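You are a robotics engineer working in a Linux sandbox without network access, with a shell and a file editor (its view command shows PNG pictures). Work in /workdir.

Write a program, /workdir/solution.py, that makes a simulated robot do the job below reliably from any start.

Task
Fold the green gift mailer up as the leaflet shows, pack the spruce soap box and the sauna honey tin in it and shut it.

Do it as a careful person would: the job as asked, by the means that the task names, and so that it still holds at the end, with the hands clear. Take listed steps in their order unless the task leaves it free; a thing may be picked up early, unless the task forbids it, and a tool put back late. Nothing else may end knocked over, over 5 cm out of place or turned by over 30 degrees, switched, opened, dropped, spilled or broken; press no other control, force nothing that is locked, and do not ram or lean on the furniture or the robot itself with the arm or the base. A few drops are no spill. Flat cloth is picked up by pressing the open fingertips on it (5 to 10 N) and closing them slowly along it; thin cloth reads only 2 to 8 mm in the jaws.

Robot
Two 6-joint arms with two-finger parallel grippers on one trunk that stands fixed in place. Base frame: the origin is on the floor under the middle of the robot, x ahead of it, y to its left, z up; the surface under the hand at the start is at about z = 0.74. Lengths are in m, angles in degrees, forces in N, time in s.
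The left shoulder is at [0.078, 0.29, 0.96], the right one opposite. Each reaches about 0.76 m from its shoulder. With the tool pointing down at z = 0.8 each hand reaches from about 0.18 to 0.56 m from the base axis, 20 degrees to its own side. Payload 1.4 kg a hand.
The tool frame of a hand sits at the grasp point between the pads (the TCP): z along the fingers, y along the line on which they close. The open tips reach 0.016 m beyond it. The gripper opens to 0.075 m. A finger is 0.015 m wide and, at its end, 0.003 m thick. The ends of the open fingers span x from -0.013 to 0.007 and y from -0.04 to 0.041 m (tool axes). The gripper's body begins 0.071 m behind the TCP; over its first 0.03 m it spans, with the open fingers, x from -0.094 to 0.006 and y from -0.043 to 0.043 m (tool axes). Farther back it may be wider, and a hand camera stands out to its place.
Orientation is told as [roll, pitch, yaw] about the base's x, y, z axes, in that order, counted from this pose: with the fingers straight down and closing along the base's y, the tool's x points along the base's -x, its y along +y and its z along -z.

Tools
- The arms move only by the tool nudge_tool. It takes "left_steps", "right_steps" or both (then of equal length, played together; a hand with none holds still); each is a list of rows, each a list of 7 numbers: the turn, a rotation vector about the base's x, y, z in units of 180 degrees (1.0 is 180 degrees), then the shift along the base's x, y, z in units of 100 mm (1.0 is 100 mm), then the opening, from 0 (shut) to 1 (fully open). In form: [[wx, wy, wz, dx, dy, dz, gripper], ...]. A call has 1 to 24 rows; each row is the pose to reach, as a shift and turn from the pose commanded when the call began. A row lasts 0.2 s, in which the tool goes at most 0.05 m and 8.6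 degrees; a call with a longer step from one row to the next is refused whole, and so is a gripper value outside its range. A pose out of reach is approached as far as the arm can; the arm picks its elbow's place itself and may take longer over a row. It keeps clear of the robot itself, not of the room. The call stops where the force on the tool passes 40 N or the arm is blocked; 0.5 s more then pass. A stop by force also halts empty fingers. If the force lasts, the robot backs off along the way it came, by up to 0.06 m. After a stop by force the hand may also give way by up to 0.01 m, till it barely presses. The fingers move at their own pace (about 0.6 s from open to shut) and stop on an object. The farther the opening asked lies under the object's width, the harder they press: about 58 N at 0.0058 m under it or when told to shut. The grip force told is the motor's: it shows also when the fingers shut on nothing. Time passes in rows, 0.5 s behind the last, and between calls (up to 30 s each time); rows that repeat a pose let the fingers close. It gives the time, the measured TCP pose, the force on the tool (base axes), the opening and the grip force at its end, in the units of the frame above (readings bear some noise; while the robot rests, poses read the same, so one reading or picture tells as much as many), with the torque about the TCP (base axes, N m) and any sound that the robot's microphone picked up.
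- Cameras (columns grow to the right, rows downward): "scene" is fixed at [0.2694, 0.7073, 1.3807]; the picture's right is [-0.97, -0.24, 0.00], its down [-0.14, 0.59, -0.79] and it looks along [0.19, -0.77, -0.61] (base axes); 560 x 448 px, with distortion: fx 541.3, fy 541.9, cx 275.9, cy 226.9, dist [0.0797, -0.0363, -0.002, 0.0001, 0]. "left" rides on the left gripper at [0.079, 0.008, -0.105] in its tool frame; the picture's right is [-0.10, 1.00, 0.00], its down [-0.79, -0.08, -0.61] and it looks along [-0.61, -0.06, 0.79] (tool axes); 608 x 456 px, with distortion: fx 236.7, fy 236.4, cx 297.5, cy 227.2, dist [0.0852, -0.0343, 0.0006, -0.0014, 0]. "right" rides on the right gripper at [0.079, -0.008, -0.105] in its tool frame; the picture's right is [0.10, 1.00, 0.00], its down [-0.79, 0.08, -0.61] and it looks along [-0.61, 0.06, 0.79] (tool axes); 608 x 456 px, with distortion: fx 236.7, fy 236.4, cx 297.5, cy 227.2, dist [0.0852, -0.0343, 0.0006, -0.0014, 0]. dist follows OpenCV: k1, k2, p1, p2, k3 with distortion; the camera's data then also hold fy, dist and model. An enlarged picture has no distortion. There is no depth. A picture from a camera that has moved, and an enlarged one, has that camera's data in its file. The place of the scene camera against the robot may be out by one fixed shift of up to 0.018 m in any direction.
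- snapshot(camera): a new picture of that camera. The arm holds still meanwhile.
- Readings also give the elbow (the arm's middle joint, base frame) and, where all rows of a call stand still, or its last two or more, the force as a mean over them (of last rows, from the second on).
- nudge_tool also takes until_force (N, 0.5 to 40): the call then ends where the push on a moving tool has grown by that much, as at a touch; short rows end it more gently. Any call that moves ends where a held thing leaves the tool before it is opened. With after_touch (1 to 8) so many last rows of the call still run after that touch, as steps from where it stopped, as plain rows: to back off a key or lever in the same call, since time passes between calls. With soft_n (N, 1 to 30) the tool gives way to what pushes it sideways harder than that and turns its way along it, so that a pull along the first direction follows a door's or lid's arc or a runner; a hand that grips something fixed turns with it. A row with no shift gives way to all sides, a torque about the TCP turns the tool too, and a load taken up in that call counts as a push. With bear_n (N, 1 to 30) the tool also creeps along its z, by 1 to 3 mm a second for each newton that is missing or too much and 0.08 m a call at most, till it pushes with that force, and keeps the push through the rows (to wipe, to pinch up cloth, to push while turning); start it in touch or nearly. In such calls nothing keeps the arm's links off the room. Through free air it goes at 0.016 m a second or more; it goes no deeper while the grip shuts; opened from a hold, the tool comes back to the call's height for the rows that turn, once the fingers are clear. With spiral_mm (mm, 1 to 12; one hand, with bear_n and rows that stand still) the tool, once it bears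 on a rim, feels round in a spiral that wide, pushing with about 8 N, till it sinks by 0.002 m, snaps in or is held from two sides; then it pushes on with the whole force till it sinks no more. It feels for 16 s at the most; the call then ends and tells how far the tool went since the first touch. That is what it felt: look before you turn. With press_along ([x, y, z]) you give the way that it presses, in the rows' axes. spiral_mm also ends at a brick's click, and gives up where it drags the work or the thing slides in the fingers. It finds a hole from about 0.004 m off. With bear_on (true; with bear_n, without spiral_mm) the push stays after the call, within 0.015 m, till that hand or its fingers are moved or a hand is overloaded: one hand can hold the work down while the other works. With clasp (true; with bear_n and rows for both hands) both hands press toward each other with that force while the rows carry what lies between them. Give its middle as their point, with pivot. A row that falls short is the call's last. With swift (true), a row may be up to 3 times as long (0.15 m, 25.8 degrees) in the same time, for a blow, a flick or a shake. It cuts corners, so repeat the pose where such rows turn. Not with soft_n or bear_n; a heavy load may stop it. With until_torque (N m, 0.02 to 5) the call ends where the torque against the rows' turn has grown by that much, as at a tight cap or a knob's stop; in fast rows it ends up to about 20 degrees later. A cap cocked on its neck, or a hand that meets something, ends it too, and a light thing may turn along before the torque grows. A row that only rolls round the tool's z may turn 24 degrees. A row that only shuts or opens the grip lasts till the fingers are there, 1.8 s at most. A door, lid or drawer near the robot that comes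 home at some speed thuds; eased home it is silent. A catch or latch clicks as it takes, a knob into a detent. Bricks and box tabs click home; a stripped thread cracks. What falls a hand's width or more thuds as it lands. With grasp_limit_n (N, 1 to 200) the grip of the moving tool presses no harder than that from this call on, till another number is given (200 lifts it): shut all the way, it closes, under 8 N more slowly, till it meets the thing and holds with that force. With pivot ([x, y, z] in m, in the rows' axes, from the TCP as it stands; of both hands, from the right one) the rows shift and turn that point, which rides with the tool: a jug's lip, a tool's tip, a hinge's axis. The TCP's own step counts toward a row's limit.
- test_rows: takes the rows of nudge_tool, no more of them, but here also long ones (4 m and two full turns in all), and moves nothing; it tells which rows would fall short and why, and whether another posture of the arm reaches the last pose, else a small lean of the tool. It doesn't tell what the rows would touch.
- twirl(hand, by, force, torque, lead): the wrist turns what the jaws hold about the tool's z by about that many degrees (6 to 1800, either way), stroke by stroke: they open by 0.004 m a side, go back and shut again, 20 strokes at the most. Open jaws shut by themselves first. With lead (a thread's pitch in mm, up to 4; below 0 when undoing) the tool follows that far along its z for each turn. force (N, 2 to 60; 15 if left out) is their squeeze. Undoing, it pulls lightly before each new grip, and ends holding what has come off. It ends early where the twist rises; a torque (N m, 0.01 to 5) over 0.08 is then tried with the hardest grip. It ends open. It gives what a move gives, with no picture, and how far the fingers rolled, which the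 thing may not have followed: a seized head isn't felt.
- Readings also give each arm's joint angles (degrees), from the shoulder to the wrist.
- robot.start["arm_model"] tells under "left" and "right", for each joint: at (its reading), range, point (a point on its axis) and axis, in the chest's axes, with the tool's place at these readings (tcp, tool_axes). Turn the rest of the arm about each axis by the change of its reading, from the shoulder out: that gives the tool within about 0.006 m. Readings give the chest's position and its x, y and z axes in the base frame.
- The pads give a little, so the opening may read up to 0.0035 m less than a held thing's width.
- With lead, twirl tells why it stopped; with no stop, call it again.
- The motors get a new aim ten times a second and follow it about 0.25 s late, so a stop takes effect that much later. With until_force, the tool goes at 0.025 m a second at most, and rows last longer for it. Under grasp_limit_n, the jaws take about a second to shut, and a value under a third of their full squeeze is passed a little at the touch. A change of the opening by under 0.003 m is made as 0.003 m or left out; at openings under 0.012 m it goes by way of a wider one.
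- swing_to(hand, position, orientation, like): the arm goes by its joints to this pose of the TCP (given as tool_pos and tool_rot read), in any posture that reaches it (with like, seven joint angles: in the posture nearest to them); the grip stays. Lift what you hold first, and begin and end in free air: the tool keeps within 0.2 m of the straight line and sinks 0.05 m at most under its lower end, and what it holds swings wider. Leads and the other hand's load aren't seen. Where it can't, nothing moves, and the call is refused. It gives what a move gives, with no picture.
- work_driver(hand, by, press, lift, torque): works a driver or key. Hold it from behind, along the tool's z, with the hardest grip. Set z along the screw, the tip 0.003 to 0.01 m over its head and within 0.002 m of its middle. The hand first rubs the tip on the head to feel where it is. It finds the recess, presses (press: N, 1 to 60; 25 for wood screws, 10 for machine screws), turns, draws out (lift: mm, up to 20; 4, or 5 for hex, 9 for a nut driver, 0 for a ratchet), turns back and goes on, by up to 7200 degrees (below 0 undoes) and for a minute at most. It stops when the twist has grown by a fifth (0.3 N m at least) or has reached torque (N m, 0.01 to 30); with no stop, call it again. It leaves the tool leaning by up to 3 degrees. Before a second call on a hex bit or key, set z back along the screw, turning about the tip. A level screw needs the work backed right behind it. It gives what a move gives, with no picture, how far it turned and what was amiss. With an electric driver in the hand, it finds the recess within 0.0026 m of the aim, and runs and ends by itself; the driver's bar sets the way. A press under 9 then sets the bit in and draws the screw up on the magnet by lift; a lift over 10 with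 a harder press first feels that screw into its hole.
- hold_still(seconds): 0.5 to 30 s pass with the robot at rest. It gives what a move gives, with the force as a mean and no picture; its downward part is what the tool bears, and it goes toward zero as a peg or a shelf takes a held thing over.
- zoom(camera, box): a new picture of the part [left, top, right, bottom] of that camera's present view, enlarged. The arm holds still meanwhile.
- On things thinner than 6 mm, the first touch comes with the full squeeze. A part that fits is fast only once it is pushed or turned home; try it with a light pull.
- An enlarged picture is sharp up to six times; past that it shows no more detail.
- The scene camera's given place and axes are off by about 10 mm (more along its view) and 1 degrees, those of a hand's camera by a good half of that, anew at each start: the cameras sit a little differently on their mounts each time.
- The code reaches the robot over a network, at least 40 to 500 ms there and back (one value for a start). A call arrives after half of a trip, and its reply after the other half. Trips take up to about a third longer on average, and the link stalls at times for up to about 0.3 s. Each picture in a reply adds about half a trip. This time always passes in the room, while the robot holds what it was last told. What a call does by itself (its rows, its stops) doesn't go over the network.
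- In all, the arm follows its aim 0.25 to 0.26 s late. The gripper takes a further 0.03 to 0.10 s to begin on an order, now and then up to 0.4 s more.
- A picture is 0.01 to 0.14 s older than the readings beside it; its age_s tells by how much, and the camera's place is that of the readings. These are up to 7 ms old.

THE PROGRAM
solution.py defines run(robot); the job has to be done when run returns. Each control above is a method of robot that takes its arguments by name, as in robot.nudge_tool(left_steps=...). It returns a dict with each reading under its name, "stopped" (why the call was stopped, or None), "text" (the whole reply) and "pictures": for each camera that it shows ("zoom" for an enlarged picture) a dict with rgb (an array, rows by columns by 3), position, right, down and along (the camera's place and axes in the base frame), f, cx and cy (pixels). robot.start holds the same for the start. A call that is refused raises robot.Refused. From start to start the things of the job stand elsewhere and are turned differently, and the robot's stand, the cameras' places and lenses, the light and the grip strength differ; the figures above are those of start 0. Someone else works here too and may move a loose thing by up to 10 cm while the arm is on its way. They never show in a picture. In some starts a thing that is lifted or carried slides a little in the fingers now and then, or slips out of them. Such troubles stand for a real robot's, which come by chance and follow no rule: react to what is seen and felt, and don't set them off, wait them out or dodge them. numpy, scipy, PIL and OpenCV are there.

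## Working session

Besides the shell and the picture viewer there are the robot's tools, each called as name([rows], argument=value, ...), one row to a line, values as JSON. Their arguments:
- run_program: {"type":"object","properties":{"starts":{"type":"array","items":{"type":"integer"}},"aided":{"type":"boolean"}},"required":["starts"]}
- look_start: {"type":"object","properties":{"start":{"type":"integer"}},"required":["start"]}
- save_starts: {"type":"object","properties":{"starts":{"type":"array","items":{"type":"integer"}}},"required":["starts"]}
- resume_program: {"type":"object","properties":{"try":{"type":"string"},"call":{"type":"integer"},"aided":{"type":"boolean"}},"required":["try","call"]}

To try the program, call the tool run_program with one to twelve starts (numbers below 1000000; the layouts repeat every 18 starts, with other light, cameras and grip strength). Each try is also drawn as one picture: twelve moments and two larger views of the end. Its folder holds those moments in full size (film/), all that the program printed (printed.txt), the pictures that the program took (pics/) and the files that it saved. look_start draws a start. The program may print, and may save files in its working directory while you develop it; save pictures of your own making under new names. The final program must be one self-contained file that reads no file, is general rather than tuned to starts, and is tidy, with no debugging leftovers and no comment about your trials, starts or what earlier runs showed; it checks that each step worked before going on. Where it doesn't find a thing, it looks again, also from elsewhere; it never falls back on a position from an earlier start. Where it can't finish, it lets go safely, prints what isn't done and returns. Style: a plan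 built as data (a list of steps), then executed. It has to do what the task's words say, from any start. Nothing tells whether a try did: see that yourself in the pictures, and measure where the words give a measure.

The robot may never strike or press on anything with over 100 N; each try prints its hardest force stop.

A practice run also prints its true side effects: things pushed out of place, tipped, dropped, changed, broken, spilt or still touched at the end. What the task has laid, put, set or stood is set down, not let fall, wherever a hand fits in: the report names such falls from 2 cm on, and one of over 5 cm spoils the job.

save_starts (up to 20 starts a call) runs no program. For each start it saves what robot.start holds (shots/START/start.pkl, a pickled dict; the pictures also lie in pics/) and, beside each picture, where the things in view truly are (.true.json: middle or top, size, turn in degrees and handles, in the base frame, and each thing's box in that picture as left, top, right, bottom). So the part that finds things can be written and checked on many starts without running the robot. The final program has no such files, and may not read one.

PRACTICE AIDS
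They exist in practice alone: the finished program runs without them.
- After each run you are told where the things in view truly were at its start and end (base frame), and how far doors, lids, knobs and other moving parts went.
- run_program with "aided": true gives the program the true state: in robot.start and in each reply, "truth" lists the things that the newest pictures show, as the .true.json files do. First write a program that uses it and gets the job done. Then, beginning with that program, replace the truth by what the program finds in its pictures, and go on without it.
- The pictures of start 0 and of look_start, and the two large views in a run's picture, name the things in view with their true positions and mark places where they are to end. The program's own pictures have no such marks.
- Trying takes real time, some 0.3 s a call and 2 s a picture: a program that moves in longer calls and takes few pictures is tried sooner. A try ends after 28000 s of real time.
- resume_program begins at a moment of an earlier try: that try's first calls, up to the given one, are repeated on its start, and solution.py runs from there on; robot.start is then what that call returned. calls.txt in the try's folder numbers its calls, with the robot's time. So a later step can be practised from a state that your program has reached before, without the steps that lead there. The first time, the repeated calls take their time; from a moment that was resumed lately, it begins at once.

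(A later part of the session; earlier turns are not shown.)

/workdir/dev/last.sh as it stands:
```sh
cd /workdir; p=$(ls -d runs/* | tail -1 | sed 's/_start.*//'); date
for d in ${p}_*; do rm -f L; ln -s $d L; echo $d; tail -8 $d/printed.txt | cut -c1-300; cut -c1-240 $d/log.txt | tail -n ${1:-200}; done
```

```bash
cd /workdir/dev; sh last.sh
```

```text
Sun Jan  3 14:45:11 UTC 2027
runs/044_start13
   look10 r 0.86 d4,-7,0 F=40 B=96 | lbe=-41 rbe=-41 M-2,0,1 y-1 t0
hold r -6,-189,3 e-6,-3,-4 F-3,-0,26 g68/0.0 | lbe=-41 rbe=-41
   look11 l 1.03 d1,0,-3 F=46 | B=95 F=42 rbe=-41
at l -119,-27,26 e-1,1,1 F-1,1,1 g0/42.5 | B=95 F=42 rbe=-41
over l -11,-26,40 e3,2,3 F-8,3,5 g0/42.3 r -6,-189,3 e-6,-3,-4 F-3,0,28 g68/0.0 | B=95 F=136 rbe=-41 M3,0,1 y0 t0
c150 l -8,-25,33 e2,3,4 F-10,-0,15 g0/42.4 | B=95 F=142 lfe=-7 rbe=-41 rfe=-7 M3,0,0 y0 t0
c156 l -6,-24,24 e1,4,-1 F-10,-0,28 g0/42.9 | B=95 F=148 lbe=-41 lfe=-22 rbe=-41 rfe=-22 M3,0,0 y0 t0
c161 l -6,-24,18 e-0,4,-3 F-10,-1,28 g0/42.4 | B=95 F=152 lbe=-41 lfe=-32 rbe=-41 rfe=-32 M3,0,0 y0 t0
c166 l -5,-24,12 e-1,4,-4 F-8,-2,28 g0/42.9 | B=95 F=156 lbe=-41 lfe=-47 rbe=-41 rfe=-47 M3,0,0 y0 t0
off l -83,-18,105 e2,0,-1 F3,-2,-0 g0/42.7 | B=95 F=86 lfe=-26 rbe=-41 rfe=-26 M3,0,1 y0 t0
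== ckpt over call 63 t=82.6
hold r -8,-37,1 e-4,-7,-5 F-1,-1,27 g44/0.0 | B=83 F=86 lfe=-26 rbe=-41 rfe=-26
   look13 l 0.96 d-4,1,2 F=101 B=84 lfe=-35 | B=83 F=86 lfe=-26 rbe=-41 rfe=-26
at l -114,95,23 e-15,2,5 F-5,6,14 g0/42.8 | B=83 F=77 lfe=-27 rbe=-41 rfe=-26
E l -32,60,17 e-5,0,-1 F4,1,-2 g0/42.0 | B=83 F=79 lbe=-41 lfe=144 rbe=-41 rfe=-26
out l -36,182,93 e3,0,-0 F1,-0,-2 g0/43.3 | B=83 F=79 lfe=72 rbe=-41 rfe=-26
   look14 l 0.78 d0,-2,3 F=101 B=84 lbe=-37 | B=83 F=79 lbe=-41 rbe=-41 rfe=-26
at l 98,95,24 e-2,2,-0 F-5,1,2 g0/43.2 | B=84 F=79 lbe=-79 rbe=-41 rfe=-26
E l 29,59,29 e2,-1,5 F-3,2,2 g0/42.7 | B=84 F=78 lbe=-42 lfe=87 rbe=-41 rfe=-26
out l -4,192,76 e2,0,-2 F3,0,-3 g0/42.6 | B=84 F=78 lfe=69 rbe=-41 rfe=-26
== ckpt earsL call 81 t=110.0
   look15 l 0.79 d5,3,-2 | B=80 F=78 lbe=-40 lfe=69 L=-3 rfe=-26 M-3,-8,1 y0 t0
hold l -10,36,-4 e-6,6,-9 F1,-1,28 g44/0.1 | B=81 F=78 lbe=-40 lfe=69 L=-2 rfe=-26
   look16 r 0.96 d1,1,-0 F=102 B=80 rfe=-40 | B=81 F=78 lbe=-40 lfe=69 L=-2 rfe=-26
at r -120,-100,18 e-20,-6,0 F-3,-11,21 g0/46.1 | B=81 F=76 lbe=-40 lfe=69 L=-2 rfe=-26
E r -32,-59,19 e-5,1,1 F1,-0,2 g0/45.3 | B=81 F=78 lbe=-40 lfe=69 L=-2 rbe=-40 rfe=148
out r -33,-181,93 e6,1,-1 F-0,1,-2 g0/45.9 | B=81 F=78 lbe=-40 lfe=69 L=-2 rfe=77
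   look17 r 0.71 d-2,-0,2 F=102 B=82 rbe=-31 | B=81 F=78 lbe=-40 lfe=69 L=-2 rbe=-40
at r 94,-97,19 e-5,-4,-5 F-2,-4,3 g0/45.9 | B=84 F=78 lbe=-40 lfe=69 L=-6 rbe=-76 rfe=77 M1,2,0 y1 t0
E r 30,-58,26 e3,2,2 F-0,-1,3 g0/45.7 | B=84 F=77 lbe=-40 lfe=69 L=-6 rbe=-77 rfe=91 M1,2,0 y1 t0
out r -1,-192,78 e5,-1,0 F-0,1,-1 g0/45.8 | B=84 F=77 lbe=-40 lfe=69 L=-6 rfe=77 M1,2,0 y1 t0
== ckpt earsR call 107 t=153.2
   look18 r 0.83 d-7,-1,0 | B=82 F=77 lfe=69 L=-2 rbe=-44 rfe=77 M5,2,0 y2 t0
hold r -12,-51,4 e-2,-4,-2 F-3,-4,26 g0/46.3 | B=82 F=77 lfe=69 L=-2 rbe=-44 rfe=77
   look19 l 0.96 d6,3,1 | B=82 F=77 lbe=-40 lfe=69 L=-2 rbe=-44 rfe=77
catch l -29,212,0 e-2,-6,3 F2,8,8 g41/3.2 | B=82 F=77 lfe=69 rbe=-44 rfe=77
a14 l -28,210,17 e-1,-5,2 F1,7,-1 g42/3.2 | B=82 F=77 lfe=69 li=4 lo=3 lt=5 rbe=-44 rfe=77
a60 l -29,181,59 e-2,-4,3 F1,3,1 g41/1.8 | B=82 F=77 lbe=-40 lfe=69 li=42 lt=21 rbe=-44 rfe=77
a70 l -28,170,64 e-1,-4,3 F-2,3,1 g41/0.8 | B=82 F=77 lbe=-40 lfe=69 li=54 lt=21 rbe=-44 rfe=77
back l -26,229,28 e1,-1,2 F-1,-1,1 g41/0.0 | B=82 F=77 lfe=69 li=24 lt=6 rbe=-44 rfe=77
   look20 l 0.92 d2,2,-0 lt=30 lo=-2 | B=82 F=77 lfe=69 li=24 lt=6 rbe=-44 rfe=77
catch l -26,193,11 e1,-13,3 F-3,3,1 g41/0.6 | B=82 F=77 lbe=-40 lfe=69 li=32 lt=10 rbe=-44 rfe=77
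a42 l -27,185,25 e0,-12,3 F1,1,-2 g41/0.4 | B=82 F=77 lbe=-40 lfe=69 li=34 lo=6 lt=11 rbe=-44 rfe=77
a80 l -28,156,45 e-1,-2,2 F-3,4,0 g41/1.4 | B=82 F=77 lbe=-40 lfe=69 li=52 lo=12 lt=19 rbe=-44 rfe=77
pinch l -27,161,41 e-0,3,-2 F5,-1,-1 g2/59.9 | B=82 F=77 lbe=-40 lfe=69 li=52 lo=9 lt=18 rbe=-44 rfe=77
O68 l -38,102,105 e-11,-11,-3 F0,3,-7 g2/59.8 | B=82 F=75 lbe=-40 lfe=86 li=4 lo=81 lt=2 rbe=-44 rfe=77 ro=2 M-5,2,6 y3 t4
low l -24,150,54 e3,4,3 F-6,3,2 g2/60.0 | B=82 F=75 lbe=-40 lfe=72 li=63 lo=19 lt=21 rbe=-44 rfe=77 M-1,5,0 y0 t0
up l -32,148,80 e-5,-1,-3 F7,-2,-2 g2/59.6 | B=82 F=75 lbe=-40 lfe=72 li=30 lo=44 lt=8 rbe=-44 rfe=77 M-4,7,2 y2 t1
   ! stopped in row 1 (right hand): the force on the tool passed its limit at 40 N (the reading []
TROUBLE cut
```

```bash
cd /workdir/dev; ls; cat go.sh res.sh last.sh; wc -l src/*.py x0.py x1.py e11.py; cat src/a_geo.py src/b_rig.py
```

```text
chk.py
dry.py
e1.py
e10.py
e11.py
e2.py
e3.py
e4.py
e5.py
e6.py
e7.py
e8.py
e9.py
f1.py
g1.py
g2.py
gfit.py
gfit0.py
gfit1.py
gfit2.py
gfit3.py
go.sh
guard.pkl
guard2.pkl
guard_x.npy
guard_x0.npy
guard_x1.npy
kfit.py
kin.py
last.sh
lib0.py
lib1.py
mont.py
pnp.pkl
res.sh
s1.py
s2.py
s3.py
s4.py
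s5.py
s6.py
s7.py
s8.py
src
t.py
top.py
v1.py
v2.py
v3.py
v4.py
v5.py
vlib.py
x0.py
x1.py
cat src/a_geo.py src/b_rig.py src/c_see.py src/d_track.py x0.py "$@" > ../solution.py; python3 -m py_compile ../solution.py
# sh res.sh rundir stage : append checkpoint to solution.py
python3 - "$@" <<'P'
import sys,base64,re
d='/workdir/runs/'+sys.argv[1]; n=int(re.search(rf'== ckpt {sys.argv[2]} call (\d+)',open(d+'/log.txt').read())[1])
open('/workdir/solution.py','a').write(f"\nCK=({sys.argv[2]!r},{n},{base64.b64encode(open(f'{d}/ck_{sys.argv[2]}.pkl','rb').read())!r})\n"); print(sys.argv[1],'call',n)
P
cd /workdir; p=$(ls -d runs/* | tail -1 | sed 's/_start.*//'); date
for d in ${p}_*; do rm -f L; ln -s $d L; echo $d; tail -8 $d/printed.txt | cut -c1-300; cut -c1-240 $d/log.txt | tail -n ${1:-200}; done
  179 src/a_geo.py
  131 src/b_rig.py
  138 src/c_see.py
  157 src/d_track.py
   81 x0.py
   41 x1.py
  100 e11.py
  827 total
import cv2
import numpy as np
from scipy.optimize import least_squares
from scipy.spatial.transform import Rotation

# Lengths are in mm, angles in degrees and forces in N. The mailer's own axes are
# U (from the front wall to the lid), V (to its left) and UP, from the middle of its base.
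U, V, UP = np.eye(3)
LEFT, RIGHT = 1, -1
NAME = {LEFT: 'left', RIGHT: 'right'}


def vec(*a):
    return np.array(a, float)


def unit(v):
    return np.asarray(v, float) / np.linalg.norm(v)


def sin(a):
    return np.sin(np.radians(a))


def cos(a):
    return np.cos(np.radians(a))


def heading(a):
    return vec(cos(a), sin(a), 0)


def turn(axis, angle=1.0):
    """Rotation matrix about an axis."""
    return cv2.Rodrigues(np.radians(np.asarray(axis, float) * angle))[0]


def turn_of(R):
    """Rotation vector of a matrix, in degrees."""
    return Rotation.from_matrix(R).as_rotvec(degrees=True)


def attitude(camera, *leans):
    """Tool axes: fingers down and the camera toward a heading, then leant by (heading, angle) pairs."""
    x = heading(camera)
    R = np.column_stack([x, np.cross(-UP, x), -UP])
    for toward, angle in leans:
        R = turn(heading(toward + 90), angle) @ R
    return R


class Frame:
    """A rigid placement."""

    def __init__(self, R=np.eye(3), t=np.zeros(3)):
        self.R, self.t = np.asarray(R, float), np.asarray(t, float)

    def __call__(self, p):
        return np.asarray(p, float) @ self.R.T + self.t

    def __matmul__(self, other):
        return Frame(self.R @ other.R, self(other.t))

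    @property
    def inv(self):
        return Frame(self.R.T, -self.R.T @ self.t)

    @property
    def yaw(self):
        return np.degrees(np.arctan2(self.R[1, 0], self.R[0, 0]))


def on_table(x, y, yaw, z=740.0):
    return Frame(turn(UP, yaw), vec(x, y, z))


# ---------------------------------------------------------------- the arms
SHOULDER = {LEFT: vec(60, 300, 960), RIGHT: vec(60, -300, 960)}
UPPER_ARM, FOREARM, WRIST, TOOL, TOOL_SIDE, ELBOW_ZERO = 264.0, 252.2, 73.9, 166.4, 43.7, 13.76
JOINT_LOW, JOINT_HIGH = vec(-148, -88, 25, -88, 2, -118), vec(173, 118, 175, 88, 178, 118)
SAG = vec(0, 0.1, 0.06, 0.7, 1.9, 0.8)                      # degrees per N m that the readings miss
DRAG = vec(0.05, 0.22, 0.17, 0.7, 0.62, 0.85)               # degrees by which friction holds a joint back
GIVE = SAG + np.degrees(1 / vec(280, 300, 250, 35, 13, 8))  # degrees per N m in all


def joints(hand, tool):
    """Joint angles that give a tool frame, or None."""
    x, _, z = tool.R.T
    w = tool.t - TOOL * z - TOOL_SIDE * x - SHOULDER[hand]
    swing = np.degrees(np.arctan2(w[1], w[0]))
    out, across = heading(swing), heading(swing + 90)
    pitch = np.degrees(np.arctan2(z @ out, z[2])) % 360
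    r, h = np.hypot(w[0], w[1]) - 20 - WRIST * sin(pitch), w[2] - WRIST * cos(pitch)
    c = (r * r + h * h - UPPER_ARM ** 2 - FOREARM ** 2) / (2 * UPPER_ARM * FOREARM)
    if abs(c) > 1:
        return None
    bend = np.degrees(np.arccos(c))
    q2 = np.degrees(np.arctan2(r, h) - np.arctan2(FOREARM * sin(bend), UPPER_ARM + FOREARM * c))
    x0 = out * cos(pitch) - UP * sin(pitch)
    roll = np.degrees(np.arctan2(x @ np.cross(z, x0), x @ x0))
    side = np.degrees(np.arcsin(np.clip(z @ across, -1, 1)))
    return vec(-hand * swing, q2, bend + ELBOW_ZERO, pitch - q2 - bend - ELBOW_ZERO, 90 + hand * side, -hand * roll)


def arm_at(hand, q):
    """Tool frame, and a point on and the axis of each joint."""
    out, across = heading(-hand * q[0]), heading(90 - hand * q[0])

    def way(a):
        return out * sin(a) + UP * cos(a)

    pitch, side = q[1] + q[2] + q[3], hand * (q[4] - 90)
    p2 = SHOULDER[hand] + 20 * out
    p3 = p2 + UPPER_ARM * way(q[1])
    p4 = p3 + FOREARM * way(q[1] + q[2] - ELBOW_ZERO)
    w = p4 + WRIST * way(pitch)
    z, x0 = way(pitch) * cos(side) + across * sin(side), way(pitch + 90)
    x = x0 * cos(q[5]) - hand * np.cross(z, x0) * sin(q[5])
    tool = Frame(np.column_stack([x, np.cross(z, x), z]), w + TOOL * z + TOOL_SIDE * x)
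    points = np.array([SHOULDER[hand], p2, p3, p4, w, w])
    return tool, points, np.array([-hand * UP, across, across, across, -hand * x0, -hand * z])


def joint_room(hand, tool):
    q = joints(hand, tool)
    return -99.0 if q is None else min((q - JOINT_LOW).min(), (JOINT_HIGH - q).min())


def loaded(hand, tool, at, force):
    """The command that makes the soft arm push with a force at a point while the tool stays where it is."""
    q = joints(hand, tool)
    if q is None:
        return tool
    _, points, axes = arm_at(hand, q)
    return arm_at(hand, q + GIVE * (np.cross(axes, at - points) @ force) / 1000)[0]


# ---------------------------------------------------------------- the mailer
CARD = 3.0


def blank():
    """Panels of the flat blank: name -> (parent, point on the crease, way from the crease, outline)."""
    def box(u0, u1, v):
        return [(u0, -v), (u1, -v), (u1, v), (u0, v)]

    corner = [(252 + 20 * sin(a), 52.5 + 20 * cos(a)) for a in (0, 22.5, 45, 67.5, 90)]
    tuck = [(219, 72.5), *corner, *[(u, -v) for u, v in corner[::-1]], (219, -72.5)]
    notch = [(-114 + 10 * sin(a), 10 * cos(a)) for a in range(0, 181, 45)]
    panels = {'base': (None, None, None, box(-54, 54, 88)),
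              'front': ('base', (-54, 0), -U, [(-114, -85), (-54, -85), (-54, 85), (-114, 85), *notch]),
              'back': ('base', (54, 0), U, box(54, 114.7, 85)),
              'lid': ('back', (114.7, 0), U, box(114.7, 219, 77.5)),
              'tuck': ('lid', (219, 0), U, tuck)}
    ear = [(112, 85), (110.5, 109), (97, 135), (61.5, 135), (57, 130), (56, 85)]
    wing = [(116, 77.5), (118, 90), (124, 101), (134, 111), (146, 121), (159, 130), (192, 130), (210, 77.5)]
    inner = [(48, 156), (48, 214.5), (36, 214.5), (36, 218.5), (19, 218.5), (19, 214.5)]
    for s, side in NAME.items():
        for name, parent, v, outline in (
                ('front ear', 'front', 85, [(-u, v) for u, v in ear]), ('back ear', 'back', 85, ear),
                ('wing', 'lid', 77.5, wing),
                ('outer', 'base', 88.2, [(-54.5, 88.2), (54.5, 88.2), (54.5, 149.3), (-54.5, 149.3)]),
                ('top', side + ' outer', 149.3, [(-50.5, 149.3), (50.5, 149.3), (50.5, 156), (-50.5, 156)]),
                ('inner', side + ' top', 156, inner + [(-u, v) for u, v in inner[::-1]])):
            panels[f'{side} {name}'] = (parent, (0, s * v), s * V, [(u, s * v) for u, v in outline])
    return panels


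PANELS = blank()


def folded(angles):
    """Where each panel has gone from its place in the flat blank, for these crease angles."""
    frames = {'base': Frame()}
    for name, (parent, point, way, _) in PANELS.items():
        if parent:
            R, p = turn(np.cross(way, UP), angles.get(name, 0.0)), vec(*point, CARD / 2)
            frames[name] = frames[parent] @ Frame(R, p - R @ p)
    return frames


# ---------------------------------------------------------------- moving
class Trouble(Exception):
    """A step did not go as it should."""


class Pose:
    """A fingertip at a point, with tool axes R. With finger (a direction) it is the pad on that side,
    else the middle between the pads; push is the force that it is to bring to bear."""

    def __init__(self, point, R, opening=0.0, finger=None, push=None, corner=0.0):
        self.point, self.R, self.opening, self.finger = np.asarray(point, float), R, opening, finger
        self.push, self.corner = push, corner

    def but(self, shift=(0, 0, 0), **changes):
        other = Pose(self.point + shift, self.R, self.opening, self.finger, self.push, self.corner)
        other.__dict__.update(changes)
        return other

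    @property
    def tip(self):
        side = 0 if self.finger is None else np.sign(self.R[:, 1] @ self.finger)
        return vec(self.corner, side * self.opening / 2, 16)

    @property
    def tool(self):
        return Frame(self.R, self.point - self.R @ self.tip)


class Arms:
    """Moves the hands through poses that are given in the axes of self.work."""

    def __init__(self, robot):
        self.robot, self.reading = robot, robot.start
        self.work = Frame()
        self.aim = {h: self.read(h) for h in NAME}
        self.opening = {h: min(75.0, self.width(h)) for h in NAME}
        self.pose, self.adrift = {}, set()
        self.lead = {h: np.zeros(6) for h in NAME}

    def read(self, hand):
        R = Rotation.from_euler('xyz', self.reading[NAME[hand] + '_tool_rot'], degrees=True).as_matrix()
        return Frame(R @ np.diag([-1.0, 1, -1]), 1000 * np.array(self.reading[NAME[hand] + '_tool_pos']))

    def width(self, hand):
        return 1000 * self.reading[NAME[hand] + '_grip_width']

    def grip(self, hand):
        return self.reading[NAME[hand] + '_grip_force']

    def force(self, hand):
        return self.work.R.T @ self.reading[NAME[hand] + '_ft_force']

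    def as_read(self, hand, tool):
        return tool

    def as_true(self, hand, tool):
        return tool

    def tool(self, hand):
        """Where the tool is, in the work's axes."""
        return self.work.inv @ self.as_true(hand, self.read(hand))

    def tip(self, hand):
        return self.tool(hand)(self.pose[hand].tip)

    def command(self, hand, pose, before):
        """What to ask of the arm, coming from the command before, so that it gets to a pose."""
        tool = self.as_read(hand, self.work @ pose.tool)
        if pose.push is not None:
            tool = loaded(hand, tool, tool(pose.tip), self.work.R @ pose.push)
        q, q_before = joints(hand, tool), joints(hand, before)
        if q is None or q_before is None:
            return tool
        self.lead[hand] = np.clip(2 * self.lead[hand] + q - q_before, -DRAG, DRAG)
        return arm_at(hand, q + self.lead[hand])[0]

    def move(self, paths, step=40.0, swing=8.0, **options):
        """Plays {hand: poses} together; tells whether they were played to their end."""
        paths = {h: p if isinstance(p, list) else [p] for h, p in paths.items()}
        now = {h: (self.aim[h], self.opening[h]) for h in paths}
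        rows = {h: [] for h in paths}
        for i in range(max(map(len, paths.values()))):
            poses = {h: p[min(i, len(p) - 1)] for h, p in paths.items()}
            goal = {h: (self.command(h, p, now[h][0]), p.opening) for h, p in poses.items()}
            legs = {h: (goal[h][0].t - now[h][0].t, turn_of(goal[h][0].R @ now[h][0].R.T)) for h in paths}
            count = max(1, *(int(np.ceil(max(np.linalg.norm(d) / step, np.linalg.norm(w) / swing)))
                             for d, w in legs.values()))
            for h, (d, w) in legs.items():
                tool, opening = now[h]
                rows[h] += [(Frame(turn(w, k) @ tool.R, tool.t + k * d), opening + k * (goal[h][1] - opening))
                            for k in np.arange(1, count + 1) / count]
            now = goal
        self.pose.update(poses)
        return all(self.play({h: r[i:i + 24] for h, r in rows.items()}, options)
                   for i in range(0, len(rows[h]), 24))

    def play(self, rows, options):
        steps = {NAME[h] + '_steps': [[*map(float, turn_of(tool.R @ self.aim[h].R.T) / 180),
                                       *map(float, (tool.t - self.aim[h].t) / 100),
                                       float(np.clip(opening / 75, 0, 1))] for tool, opening in r]
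                 for h, r in rows.items()}
        self.reading = self.robot.nudge_tool(**steps, **options)
        cut = bool(self.reading['stopped']) or any('reach' in key for key in self.reading)
        for h, r in rows.items():
            self.aim[h], self.opening[h] = self.read(h) if cut else r[-1][0], r[-1][1]
        if cut:
            self.adrift.update(rows)
        return not cut

    def go(self, hand, *poses, **options):
        return self.move({hand: list(poses)}, **options)

    def here(self, hand):
        tool = self.work.inv @ self.as_true(hand, self.aim[hand])
        return Pose(tool(vec(0, 0, 16)), tool.R, self.opening[hand])

    def travel(self, hand, pose, height):
        """Up to a height, across, and down to a pose."""
        way = [p.but(UP * max(0, height - p.point[2]), push=None) for p in (self.here(hand), pose)]
        if hand in self.adrift and self.go(hand, *way):
            self.aim[hand] = arm_at(hand, joints(hand, self.read(hand)) + self.lead[hand])[0]
            self.adrift.discard(hand)
            way = []
        return self.go(hand, *way, pose)


def polar(hinge, way, angle, radius):
    """The point at a radius on a flap that lay along way from its hinge and has turned up by an angle."""
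    return np.asarray(hinge, float) + radius * (way * cos(angle) + UP * sin(angle))
```

```bash
cd /workdir/dev; cat x0.py x1.py e11.py
```

```text
import builtins,pickle
from PIL import Image
np.set_printoptions(precision=1,suppress=True,linewidth=200)
def print(*a):
    with open('log.txt','a') as f: builtins.print(*a,file=f)
TN={'front wall':'front','back wall':'back','lid':'lid','tuck flap':'tuck'}
for _s in ('left','right'):
    for _a,_b in (('front ear','front ear'),('back ear','back ear'),('outer wall','outer'),('wall top','top'),('inner wall','inner'),('lid wing','wing')): TN[f'{_s} {_a}']=f'{_s} {_b}'
def ab(k): return k[0].upper() if ' ' not in k else ''.join(w[0] for w in k.split())
def thing(r,n): return next((t for t in r.get('truth',[]) if t['name']==n),None)
def ff(a): return ','.join(f'{x:.0f}' for x in a)
class Dev:
    def truth(s): return getattr(s,'tr',s.reading)
    def true_angles(s): return {TN[t['name'][18:]]:t['now'] for t in s.truth().get('truth',[]) if 'now' in t}
    def true_frame(s):
        m=thing(s.truth(),'green gift mailer')
        return m and on_table(m['centre'][0]*1000,m['centre'][1]*1000,m['yaw']+90)
    def play(s,rows,options):
        ok=super().play(rows,options); s.tr=s.reading
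        if not ok: print('   !',str(s.reading['stopped'])[:90],[str(v)[:110] for k,v in s.reading.items() if 'reach' in k])
        if not ok and getattr(s,'strict',0): raise Trouble('cut')
        return ok
    def picture(s,hand):
        r=s.robot; s.tr=r.snapshot(camera=NAME[hand]); p=s.tr['pictures'][NAME[hand]]; s.nl=getattr(s,'nl',0)+1
        pickle.dump((hand,p,s.reading,s.tr.get('truth'),{k:getattr(s,k) for k in('state','doubt','rest','mount_errors','angles')}),open(f'look{s.nl:02d}.pkl','wb'))
        class R: snapshot=staticmethod(lambda camera:s.tr)
        s.robot=R
        try: return super().picture(hand)
        finally: s.robot=r
    def look(s,hand,moved=3.,**k):
        w=s.work; a=s.tool(hand)(TIP); ok=super().look(hand,moved,**k)
        if not ok or s.share<.75 or k or np.linalg.norm(s.tool(hand)(TIP)-a)>5: print(f'   look{s.nl} {NAME[hand][0]} {s.share:.2f} d{ff(s.tool(hand)(TIP)-a)}',*[f"{ab(n.replace('_',' '))}={s.angles.get(n.replace('_',' '),0):.0f}" for n in k],'|',s.st())
        m=s.true_frame()
        if m: s.ref=m
        return ok
    def st(s):
        o=' '.join(f'{ab(k)}={v:.0f}' for k,v in sorted(s.true_angles().items()) if abs(v)>1.5); m=thing(s.truth(),'green gift mailer')
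        if m:
            w=getattr(s,'ref',s.work); d=w.inv(np.array(m['centre'])*1000)-[0,0,1]; y=(m['yaw']+90-w.yaw+180)%360-180
            if np.abs(d).max()>1.6 or abs(y)>1.2 or m['tilt']>1: o+=f" M{ff(d)} y{y:.0f} t{m['tilt']}"
        return o
    def pr(s,tag,*hands):
        print(tag,*[f"{NAME[h][0]} {ff(s.tip(h))} e{ff(s.tip(h)-s.pose[h].point)} F{ff(s.force(h))} g{s.width(h):.0f}/{s.grip(h):.1f}" for h in hands],'|',s.st())
    def scene(s):
        s.tr=s.robot.snapshot(camera='scene'); s.sc=s.tr['pictures']['scene']; return s.sc
    def shot(s,name,at=(0,0,30),size=400,cam='scene'):
        if cam=='scene':
            c=s.sc if hasattr(s,'sc') else s.scene(); d=s.work(at)/1000-c['position']; z=d@c['along']; u=c['cx']+c['f']*(d@c['right'])/z; v=c['cy']+c['f']*(d@c['down'])/z
            w=min(280,c['f']*size/2000/z); h=w*0.8; u=np.clip(u,w,560-w); v=np.clip(v,h,448-h)
            s.tr=s.robot.zoom(camera='scene',box=[int(u-w),int(v-h),int(u+w),int(v+h)]); p=s.tr['pictures']['zoom']
        else: s.tr=s.robot.snapshot(camera=cam); p=s.tr['pictures'][cam]
        Image.fromarray(p['rgb']).save(name+'.png'); pickle.dump((p,s.reading,s.tr.get('truth')),open(name+'.pkl','wb'))
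    def ckpt(s,name):
        pickle.dump({k:v for k,v in s.__dict__.items() if k not in('robot','tr','sc')}|{'reading':{k:v for k,v in s.reading.items() if k!='pictures'}},open(f'ck_{name}.pkl','wb')) if 'dry' not in s.reading else 0
        print(f'== ckpt {name} call {getattr(s.robot,"n",0)} t={s.reading["clock"]}')
class Count:
    def __init__(s,r,n=0): s.r=r; s.n=n; s.start=r.start; s.Refused=r.Refused; s.m=getattr(r,'m',None)
    def __getattr__(s,k):
        def f(**a): s.n+=1; return getattr(s.r,k)(**a)
        return f
class _P(pickle.Pickler):
    def reducer_override(s,o):
        if type(o).__name__ in('Frame','Pose','View'): return dict,([('__c',type(o).__name__),*o.__dict__.items()],)
        return NotImplemented
pickle.dump=lambda o,f:_P(f).dump(o)
def revive(o):
    if isinstance(o,dict):
        d={k:revive(v) for k,v in o.items() if k!='__c'}
        if '__c' not in o: return d
        x=object.__new__(globals()[o['__c']]); x.__dict__=d; return x
    return type(o)(map(revive,o)) if isinstance(o,(list,tuple)) else o
def stages(cls,robot,todo):
    ck=globals().get('CK'); names=[f.__name__ for f in todo]
    if ck and 'dry' not in robot.start:
        import base64; b=object.__new__(cls); b.__dict__=revive(pickle.loads(base64.b64decode(ck[2]))); b.robot=Count(robot,ck[1]); todo=todo[names.index(ck[0])+1:]
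    else: b=cls(Count(robot))
    try:
        for f in todo: f(b); b.ckpt(f.__name__)
    except Trouble as e: print('TROUBLE',e); b.shot('trouble')
L,R=LEFT,RIGHT
class X(Dev,Tracker):
    def need(s,ok,why):
        if not ok and 'dry' not in s.reading: raise Trouble(why)
    def hold(s,h,P,A,F=22,hi=100,g=0,**loose):
        low=min((A@vec(x,y*(g/2+3),0))[2] for x in(-8,7) for y in(-1,1)); p=Pose(np.array(P)-low*UP,A,g)
        s.travel(h,p.but(20*UP),hi); s.look(h,2,**loose); f=F*0.7; s.go(h,p,p.but(push=-f*UP),step=8)
        for _ in range(3):
            if abs(s.force(h)[2]-F)<4 or 'dry' in s.reading: break
            f+=0.7*(F-s.force(h)[2]); s.go(h,p.but(push=-f*UP))
        s.pr('hold',h)
    def catch(s,h,E,way,A,load,hi=80,g=40,corner=0):
        p=Pose(E+way*6,A,g,way,corner=corner); s.travel(h,p.but(18*UP),hi); s.look(h,2); s.scene()
        s.go(h,p.but(-1*UP),step=8); f=load+2; z=-3.
        for k in range(5):
            s.go(h,p.but(z*UP-way*6,push=-way*f),step=8)
            if s.grip(h)>load*0.45 and s.force(h)[2]>2: break
            f+=np.clip(load*1.1-2*s.grip(h),0,3); z-=np.clip((6-s.force(h)[2])/3,-1,2)
        s.pr(f'push{k} {f:.1f} {z:.1f}',h)
        return p,f
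def begin(b):
    if 'dry' not in b.reading: b.state[22:]=(330,-130,0)
    b.look(R,200); b.look(L,.5)
    b.move({h:Pose(b.work.inv((300,260*h,900)),attitude(140*h),70) for h in NAME}); b.look(R,.5); b.look(L,.5)
def first(b):
    b.touch=('front','back')
    b.hold(R,(82,-25,3),attitude(-110,(-80,32)),25)
    A=attitude(90,(180,12)); p,f=b.catch(L,vec(-114,56,0),-U,A,6); H=vec(54,56,0); b.expect=None
    b.go(L,*[p.but(point=polar(H,-U,a,168),push=(U*cos(a)-UP*sin(a))*(f-2)+1.5*vec(sin(a),0,cos(a))) for a in (1,2,4,8,16,24,32,40,46,52)]); b.pr('arc',L)
    b.need(b.grip(L)>1,'slipped')
    b.go(L,*[p.but(point=polar(H,-U,a,r)) for a,r in [(48,160),(40,163),(30,168),(20,178)]],Pose((-122,56,30),A,66,-U)); b.pr('down',L)
def second(b):
    A=attitude(90,(180,12),(90,8)); H=vec(54,56,0); p=Pose(H,A,66,-U)
    for a in (25,40,55,72):
        b.go(L,p.but(point=polar(H,-U,a,168)+A[:,2]*22,push=U*3,opening=66 if a<50 else 40)); b.pr(f'a{a}',L)
    b.need(b.grip(L)>.4,'not hooked')
    p=b.pose[L].but(push=None); b.go(L,*[p.but(opening=g) for g in (30,20,10,0,0)]); b.pr('pinch',L)
    b.need(b.width(L)>.8,'no pinch')
    q=b.pose[R].but(push=None); b.go(R,q.but((0,-15,30)),q.but((0,-150,100)))
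    b.go(L,*[Pose(polar(H,-U,a,108)+UP*36,attitude(90,(180,t),(90,8))) for a,t in [(50,8),(25,4),(10,0),(0,0)]]); b.pr('low',L)
    b.shot('a2'); b.angles.update(front=90,back=30); b.need(b.look(R,10,front=10,back=15,lid=5),'lost')
def att(s,c,*le): return attitude(s*c,*[(s*a,t) for a,t in le])
def lift(b,h,d):
    b.go(h,b.pose[h].but(push=None),b.pose[h].but(d,push=None))
def nrm(way,a): return way*cos(a+90)+UP*sin(a+90)

def away(b,h,d=100):
    p=b.pose[h].but(push=None); b.go(h,p,p.but(-p.R[:,2]*d))
def snd(b): print([(k,v) for k,v in b.reading.items() if ("sound" in k or "heard" in k)],[l for l in b.reading["text"].splitlines() if "click" in l])
def park(b,h): b.travel(h,Pose((-20,170*h,135),att(h,130,(90,20)),b.opening[h]),125)
def crush(b,h,p,H,way,r):
    f=8
    for a in (150,156,161,166,171,174,174,174):
        b.go(h,p.but(point=polar(H,way,a,r)-2*nrm(way,a),push=f*(nrm(way,a)-UP)/2-way*4),step=6); b.pr(f'c{a}',h); f+=np.clip((30-b.force(h)[2])*.6,-3,7)
        if b.tip(h)[2]<15: break
def back(b):
    b.touch=('front','back','tuck','lid'); b.strict=1
    p=b.pose[L]; b.go(L,p.but(opening=12),p.but(opening=25)); b.go(L,p.but((-12,0,10),opening=50),p.but((-20,0,60),opening=50)); b.angles['front']=44
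    b.hold(L,(-10,179,3),attitude(88,(88,35)),23,hi=100,g=60,front=10,back=10)
    H=vec(54,-30,1.5); B0=b.angles['back']; b.expect={'front':40}
    def P(B,r,t=0,deep=0,k=1):
        A=attitude(-184,(-125,28*k),(0,t)); return Pose(polar(H,U,B,r)+A[:,2]*deep-V*20*k,A,0,corner=7)
    b.go(R,P(B0,200).but((0,-60,30)),P(B0,236),P(B0,238,0,26)); b.look(R,2,back=5,lid=5); b.scene(); B0=b.angles['back']
    b.go(R,P(B0,236,0,26),P(B0,218,0,22),P(B0+12,218,0,22)); b.pr('hook',R)
    b.go(R,P(60,218,0,22),P(75,195,10),P(90,195,17),P(105,180,20),P(120,150,15,0,.7),P(130,100,5,0,.3),P(135,70,0,0,.1),P(138,50,0,0,0)); b.pr('138',R)
    crush(b,R,P(138,50,0,0,0).but(corner=0),H,U,52); b.shot('a1')
    b.go(R,*[P(*a) for a in((150,52,0,0,0),(135,70,0,0,.1),(125,110,5,0,.3),(115,170,15,0,.7),(100,190,20),(85,195,20),(75,245,10))]); b.pr('ret',R)
    b.angles.update({'back':90,'left back ear':-42,'right back ear':-42}); del b.expect
    b.go(R,P(75,245,10).but((0,-170,0)),Pose((40,-220,170),att(R,130,(90,20)),0))
def over(b):
    b.hold(R,(0,-186,3),attitude(-90,(-90,35)),26,hi=100,g=68,front=10,back=10); b.scene(); away(b,L,110)
    H=vec(-54,-28,1.5); F0=b.angles['front']; A=attitude(98,(150,20)); p=Pose(polar(H,-U,F0,60)+(-18,0,-15),A,0); p.point[2]=max(p.point[2],4)
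    b.travel(L,p.but(UP*25),100); b.look(L,2,front=5); b.scene(); b.go(L,p); b.pr('at',L)
    b.go(L,*[p.but(point=polar(H,-U,a,53)-2*nrm(-U,a),push=3*nrm(-U,a)+U*2*(a>85)) for a in (F0,F0+15,65,80,95,110,125,140)]); b.pr('over',L,R)
    crush(b,L,p,H,-U,52)
    b.go(L,*[p.but(point=polar(H,-U,a,50)-3*nrm(-U,a)) for a in (160,145,130,110,90,75)],p.but(point=polar(H,-U,75,50)-A[:,2]*60)); b.pr('off',L)
    b.angles.update({'front':90,'left front ear':-42,'right front ear':-42})
    park(b,L); b.shot('a2')
def ear(b,s,w):
    n=f"{NAME[s]} {'front' if w<0 else 'back'} ear"; b.touch=(n,)
    def P(E,r=38):
        c,tv,tu=[np.interp(E,(-50,138),x) for x in (((215,258),(27,40),(0,3)) if w<0 else ((200,238),(52,42),(27,30)))]
        return Pose(vec(w*(56-r*sin(E)),s*(85+r*cos(E)),21+3*w)+3*vec(w*cos(E),s*sin(E),0),att(s,c,(180,tu),(90,tv)),0)
    p=P(-75,44)
    b.travel(s,p.but(-p.R[:,2]*70+s*V*20),110); b.look(s,2,front=5,back=5,**{n:10}); b.scene(); b.go(s,p.but(-p.R[:,2]*40+s*V*10),p); b.pr('at',s)
    b.expect={**b.angles,n:140}
    b.go(s,*[P(E).but(push=2*vec(-w*cos(E),-s*sin(E),0)) for E in(-50,-25,0,25,50,75,100,120,135)]); b.pr('E',s)
    b.expect={**b.angles,n:100}; q=P(35); b.go(s,*[P(E) for E in(110,85,60,35)],q.but(s*V*15),q.but(s*V*15-q.R[:,2]*90)); b.pr('out',s); b.angles[n]=70; del b.expect
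def brace(b,h):
    A=att(h,90,(90,20)); b.travel(h,Pose((-25,50*h,95),A,44),110); b.go(h,Pose((-5,45*h,80),A,44))
    b.hold(h,(-4,30*h,3),A,24,hi=0,g=44)
def unbrace(b,h):
    away(b,h,80); p=b.pose[h]; b.go(h,p.but((-20,10*h,30))); park(b,h)
def earsL(b):
    away(b,R,110); brace(b,R); ear(b,L,-1); ear(b,L,1)
def earsR(b):
    park(b,L); unbrace(b,R); brace(b,L)
    ear(b,R,-1); ear(b,R,1); park(b,R); unbrace(b,L); b.shot('a5')
def wallpt(s,O,psi,r,u=0,off=0):
    n=s*V; k=polar((u,s*88.2,1.5),n,O,61.1); k=polar(k,n,(O+psi)/2,6.7); return polar(polar(k,n,psi,r),n,psi-90,off)

def lever(b,h,H,way,rad,A,a0,a1,load,keep=False):
    E=polar(H,way,a0,rad); off=A[:,2]*min(24,E[2]+1.5)/-A[2,2]; off[0]*=way[0]**2; p=Pose(E+off,A,40,way,corner=7*(A[2,0]<-.1)); z=UP*(-1.5 if E[2]<15 else 0)
    b.go(h,p.but(way*10+UP*15),p.but(way*8)); b.go(h,p.but(z+way*6),p.but(z,push=-way*load),step=8); b.pr('catch',h)
    arc=[a for a in a0+vec(1,2,4,8,14,22,30,40,50,60,70,80,90) if a<a1-3]+[a1]
    for k in range(0,len(arc),5):
        b.go(h,*[p.but(point=polar(H,way,a,rad)+off,push=-way*max(2.5,load*cos(a))+UP*1.5*cos(a)) for a in arc[k:k+5]]); b.pr(f'a{arc[k:k+5][-1]:.0f}',h)
    if keep: return
    b.go(h,*[p.but(point=polar(H,way,a,rad)+off) for a in np.linspace(a1,a1*.4,4)[1:]],p.but(point=polar(H,way,a1*.35,rad)+off+way*18)); b.pr('back',h)
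def side1(b,s=L):
    n=s*V; N=NAME[s]; b.touch=(N+' inner',N+' outer',N+' top')
    b.hold(-s,(-10,-s*47,3),att(-s,90,(95,27)),23,hi=100,g=0)
    A=att(s,180,(180,16),(90,12)); H=vec(-27,s*152,1.5); b.expect=dict(b.angles); psi=0
    b.travel(s,Pose((-27,s*236,30),A,40,n),100)
    for i in range(4):
        if i: b.look(s,2,**{N+' top':15,N+' outer':2}); b.scene(); psi=b.angles[N+' top']+b.angles.get(N+' outer',0)
        else: b.look(s,2); b.scene()
        if 'dry' in b.reading and i: psi=25
        last=psi>17
        lever(b,s,H,n,66.5,A,psi,80 if last else 70,4 if last else 6,last); b.angles[N+' top']=max(psi,20)
        if last: break
    p=b.pose[s].but(push=None); b.go(s,*[p.but(opening=g) for g in (30,20,10,0,0)]); b.pr('pinch',s)
    def Q(O,psi,f=0): return Pose(wallpt(s,O,psi,43,-27),att(s,180,(180,16+O/6),(90,90-psi)),push=f*nrm(n,O))
    b.go(s,Q(0,80),Q(15,82,3),Q(35,85,4),Q(55,88,4),Q(68,90,4)); b.pr('O68',s)
    b.go(s,Q(50,90),Q(30,92),Q(12,96),Q(2,100)); b.pr('low',s)
    b.go(s,Q(15,90),Q(33,82)); b.pr('up',s); q=Q(33,82)
    b.go(s,q.but(opening=10),q.but(opening=25),q.but(opening=40)); b.pr('open',s)
    b.go(s,q.but(UP*45,opening=40)); b.pr('off',s); b.angles.update({N+' outer':25,N+' top':42}); del b.expect
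def roll(b,s=L):
    n=s*V; b.strict=0
    def P(O,psi,t,r=45,u=-12,g=None):
        I=wallpt(s,O,psi,r,u,1.5); y=n*cos(t)-UP*sin(t); m=nrm(n,O)
        g=g or np.clip(((vec(0,s*88.2,1.5)-I)@m-1.5)/(y@m),0,75)
        return Pose(I,att(s,180,(180,28),(90,t)),g,-n)
    p=P(30,70,10,g=70).but(n*14); b.go(s,p.but(UP*45+n*10),p.but(UP*20+n*8),p); b.pr('at',s)
    b.go(s,*[P(*a).but(push=2*nrm(n,a[1])) for a in [(42,95,25,45,-12,70),(56,125,38,45,-12,70),(70,148,42,45,-12,62)]]); b.pr('148',s)
    for a in [(80,160,40),(91,172,32),(92,200,20),(91,230,10),(90,255,3)]:
        b.go(s,P(*a).but(push=2*nrm(n,a[1]))); b.pr(f'r{a[1]}',s)
    q=Pose((-12,s*85,18),att(s,180,(180,28)),0); b.go(s,q.but(opening=14),q,q); b.pr('squeeze',s,-s); snd(b)
    b.go(s,q.but(opening=35)); b.pr('open',s); b.go(s,q.but(UP*90,opening=35)); b.pr('up',s); b.shot('a7')
def run(robot): stages(X,robot,[begin,first,second,back,over,earsL,earsR,side1,roll])
```

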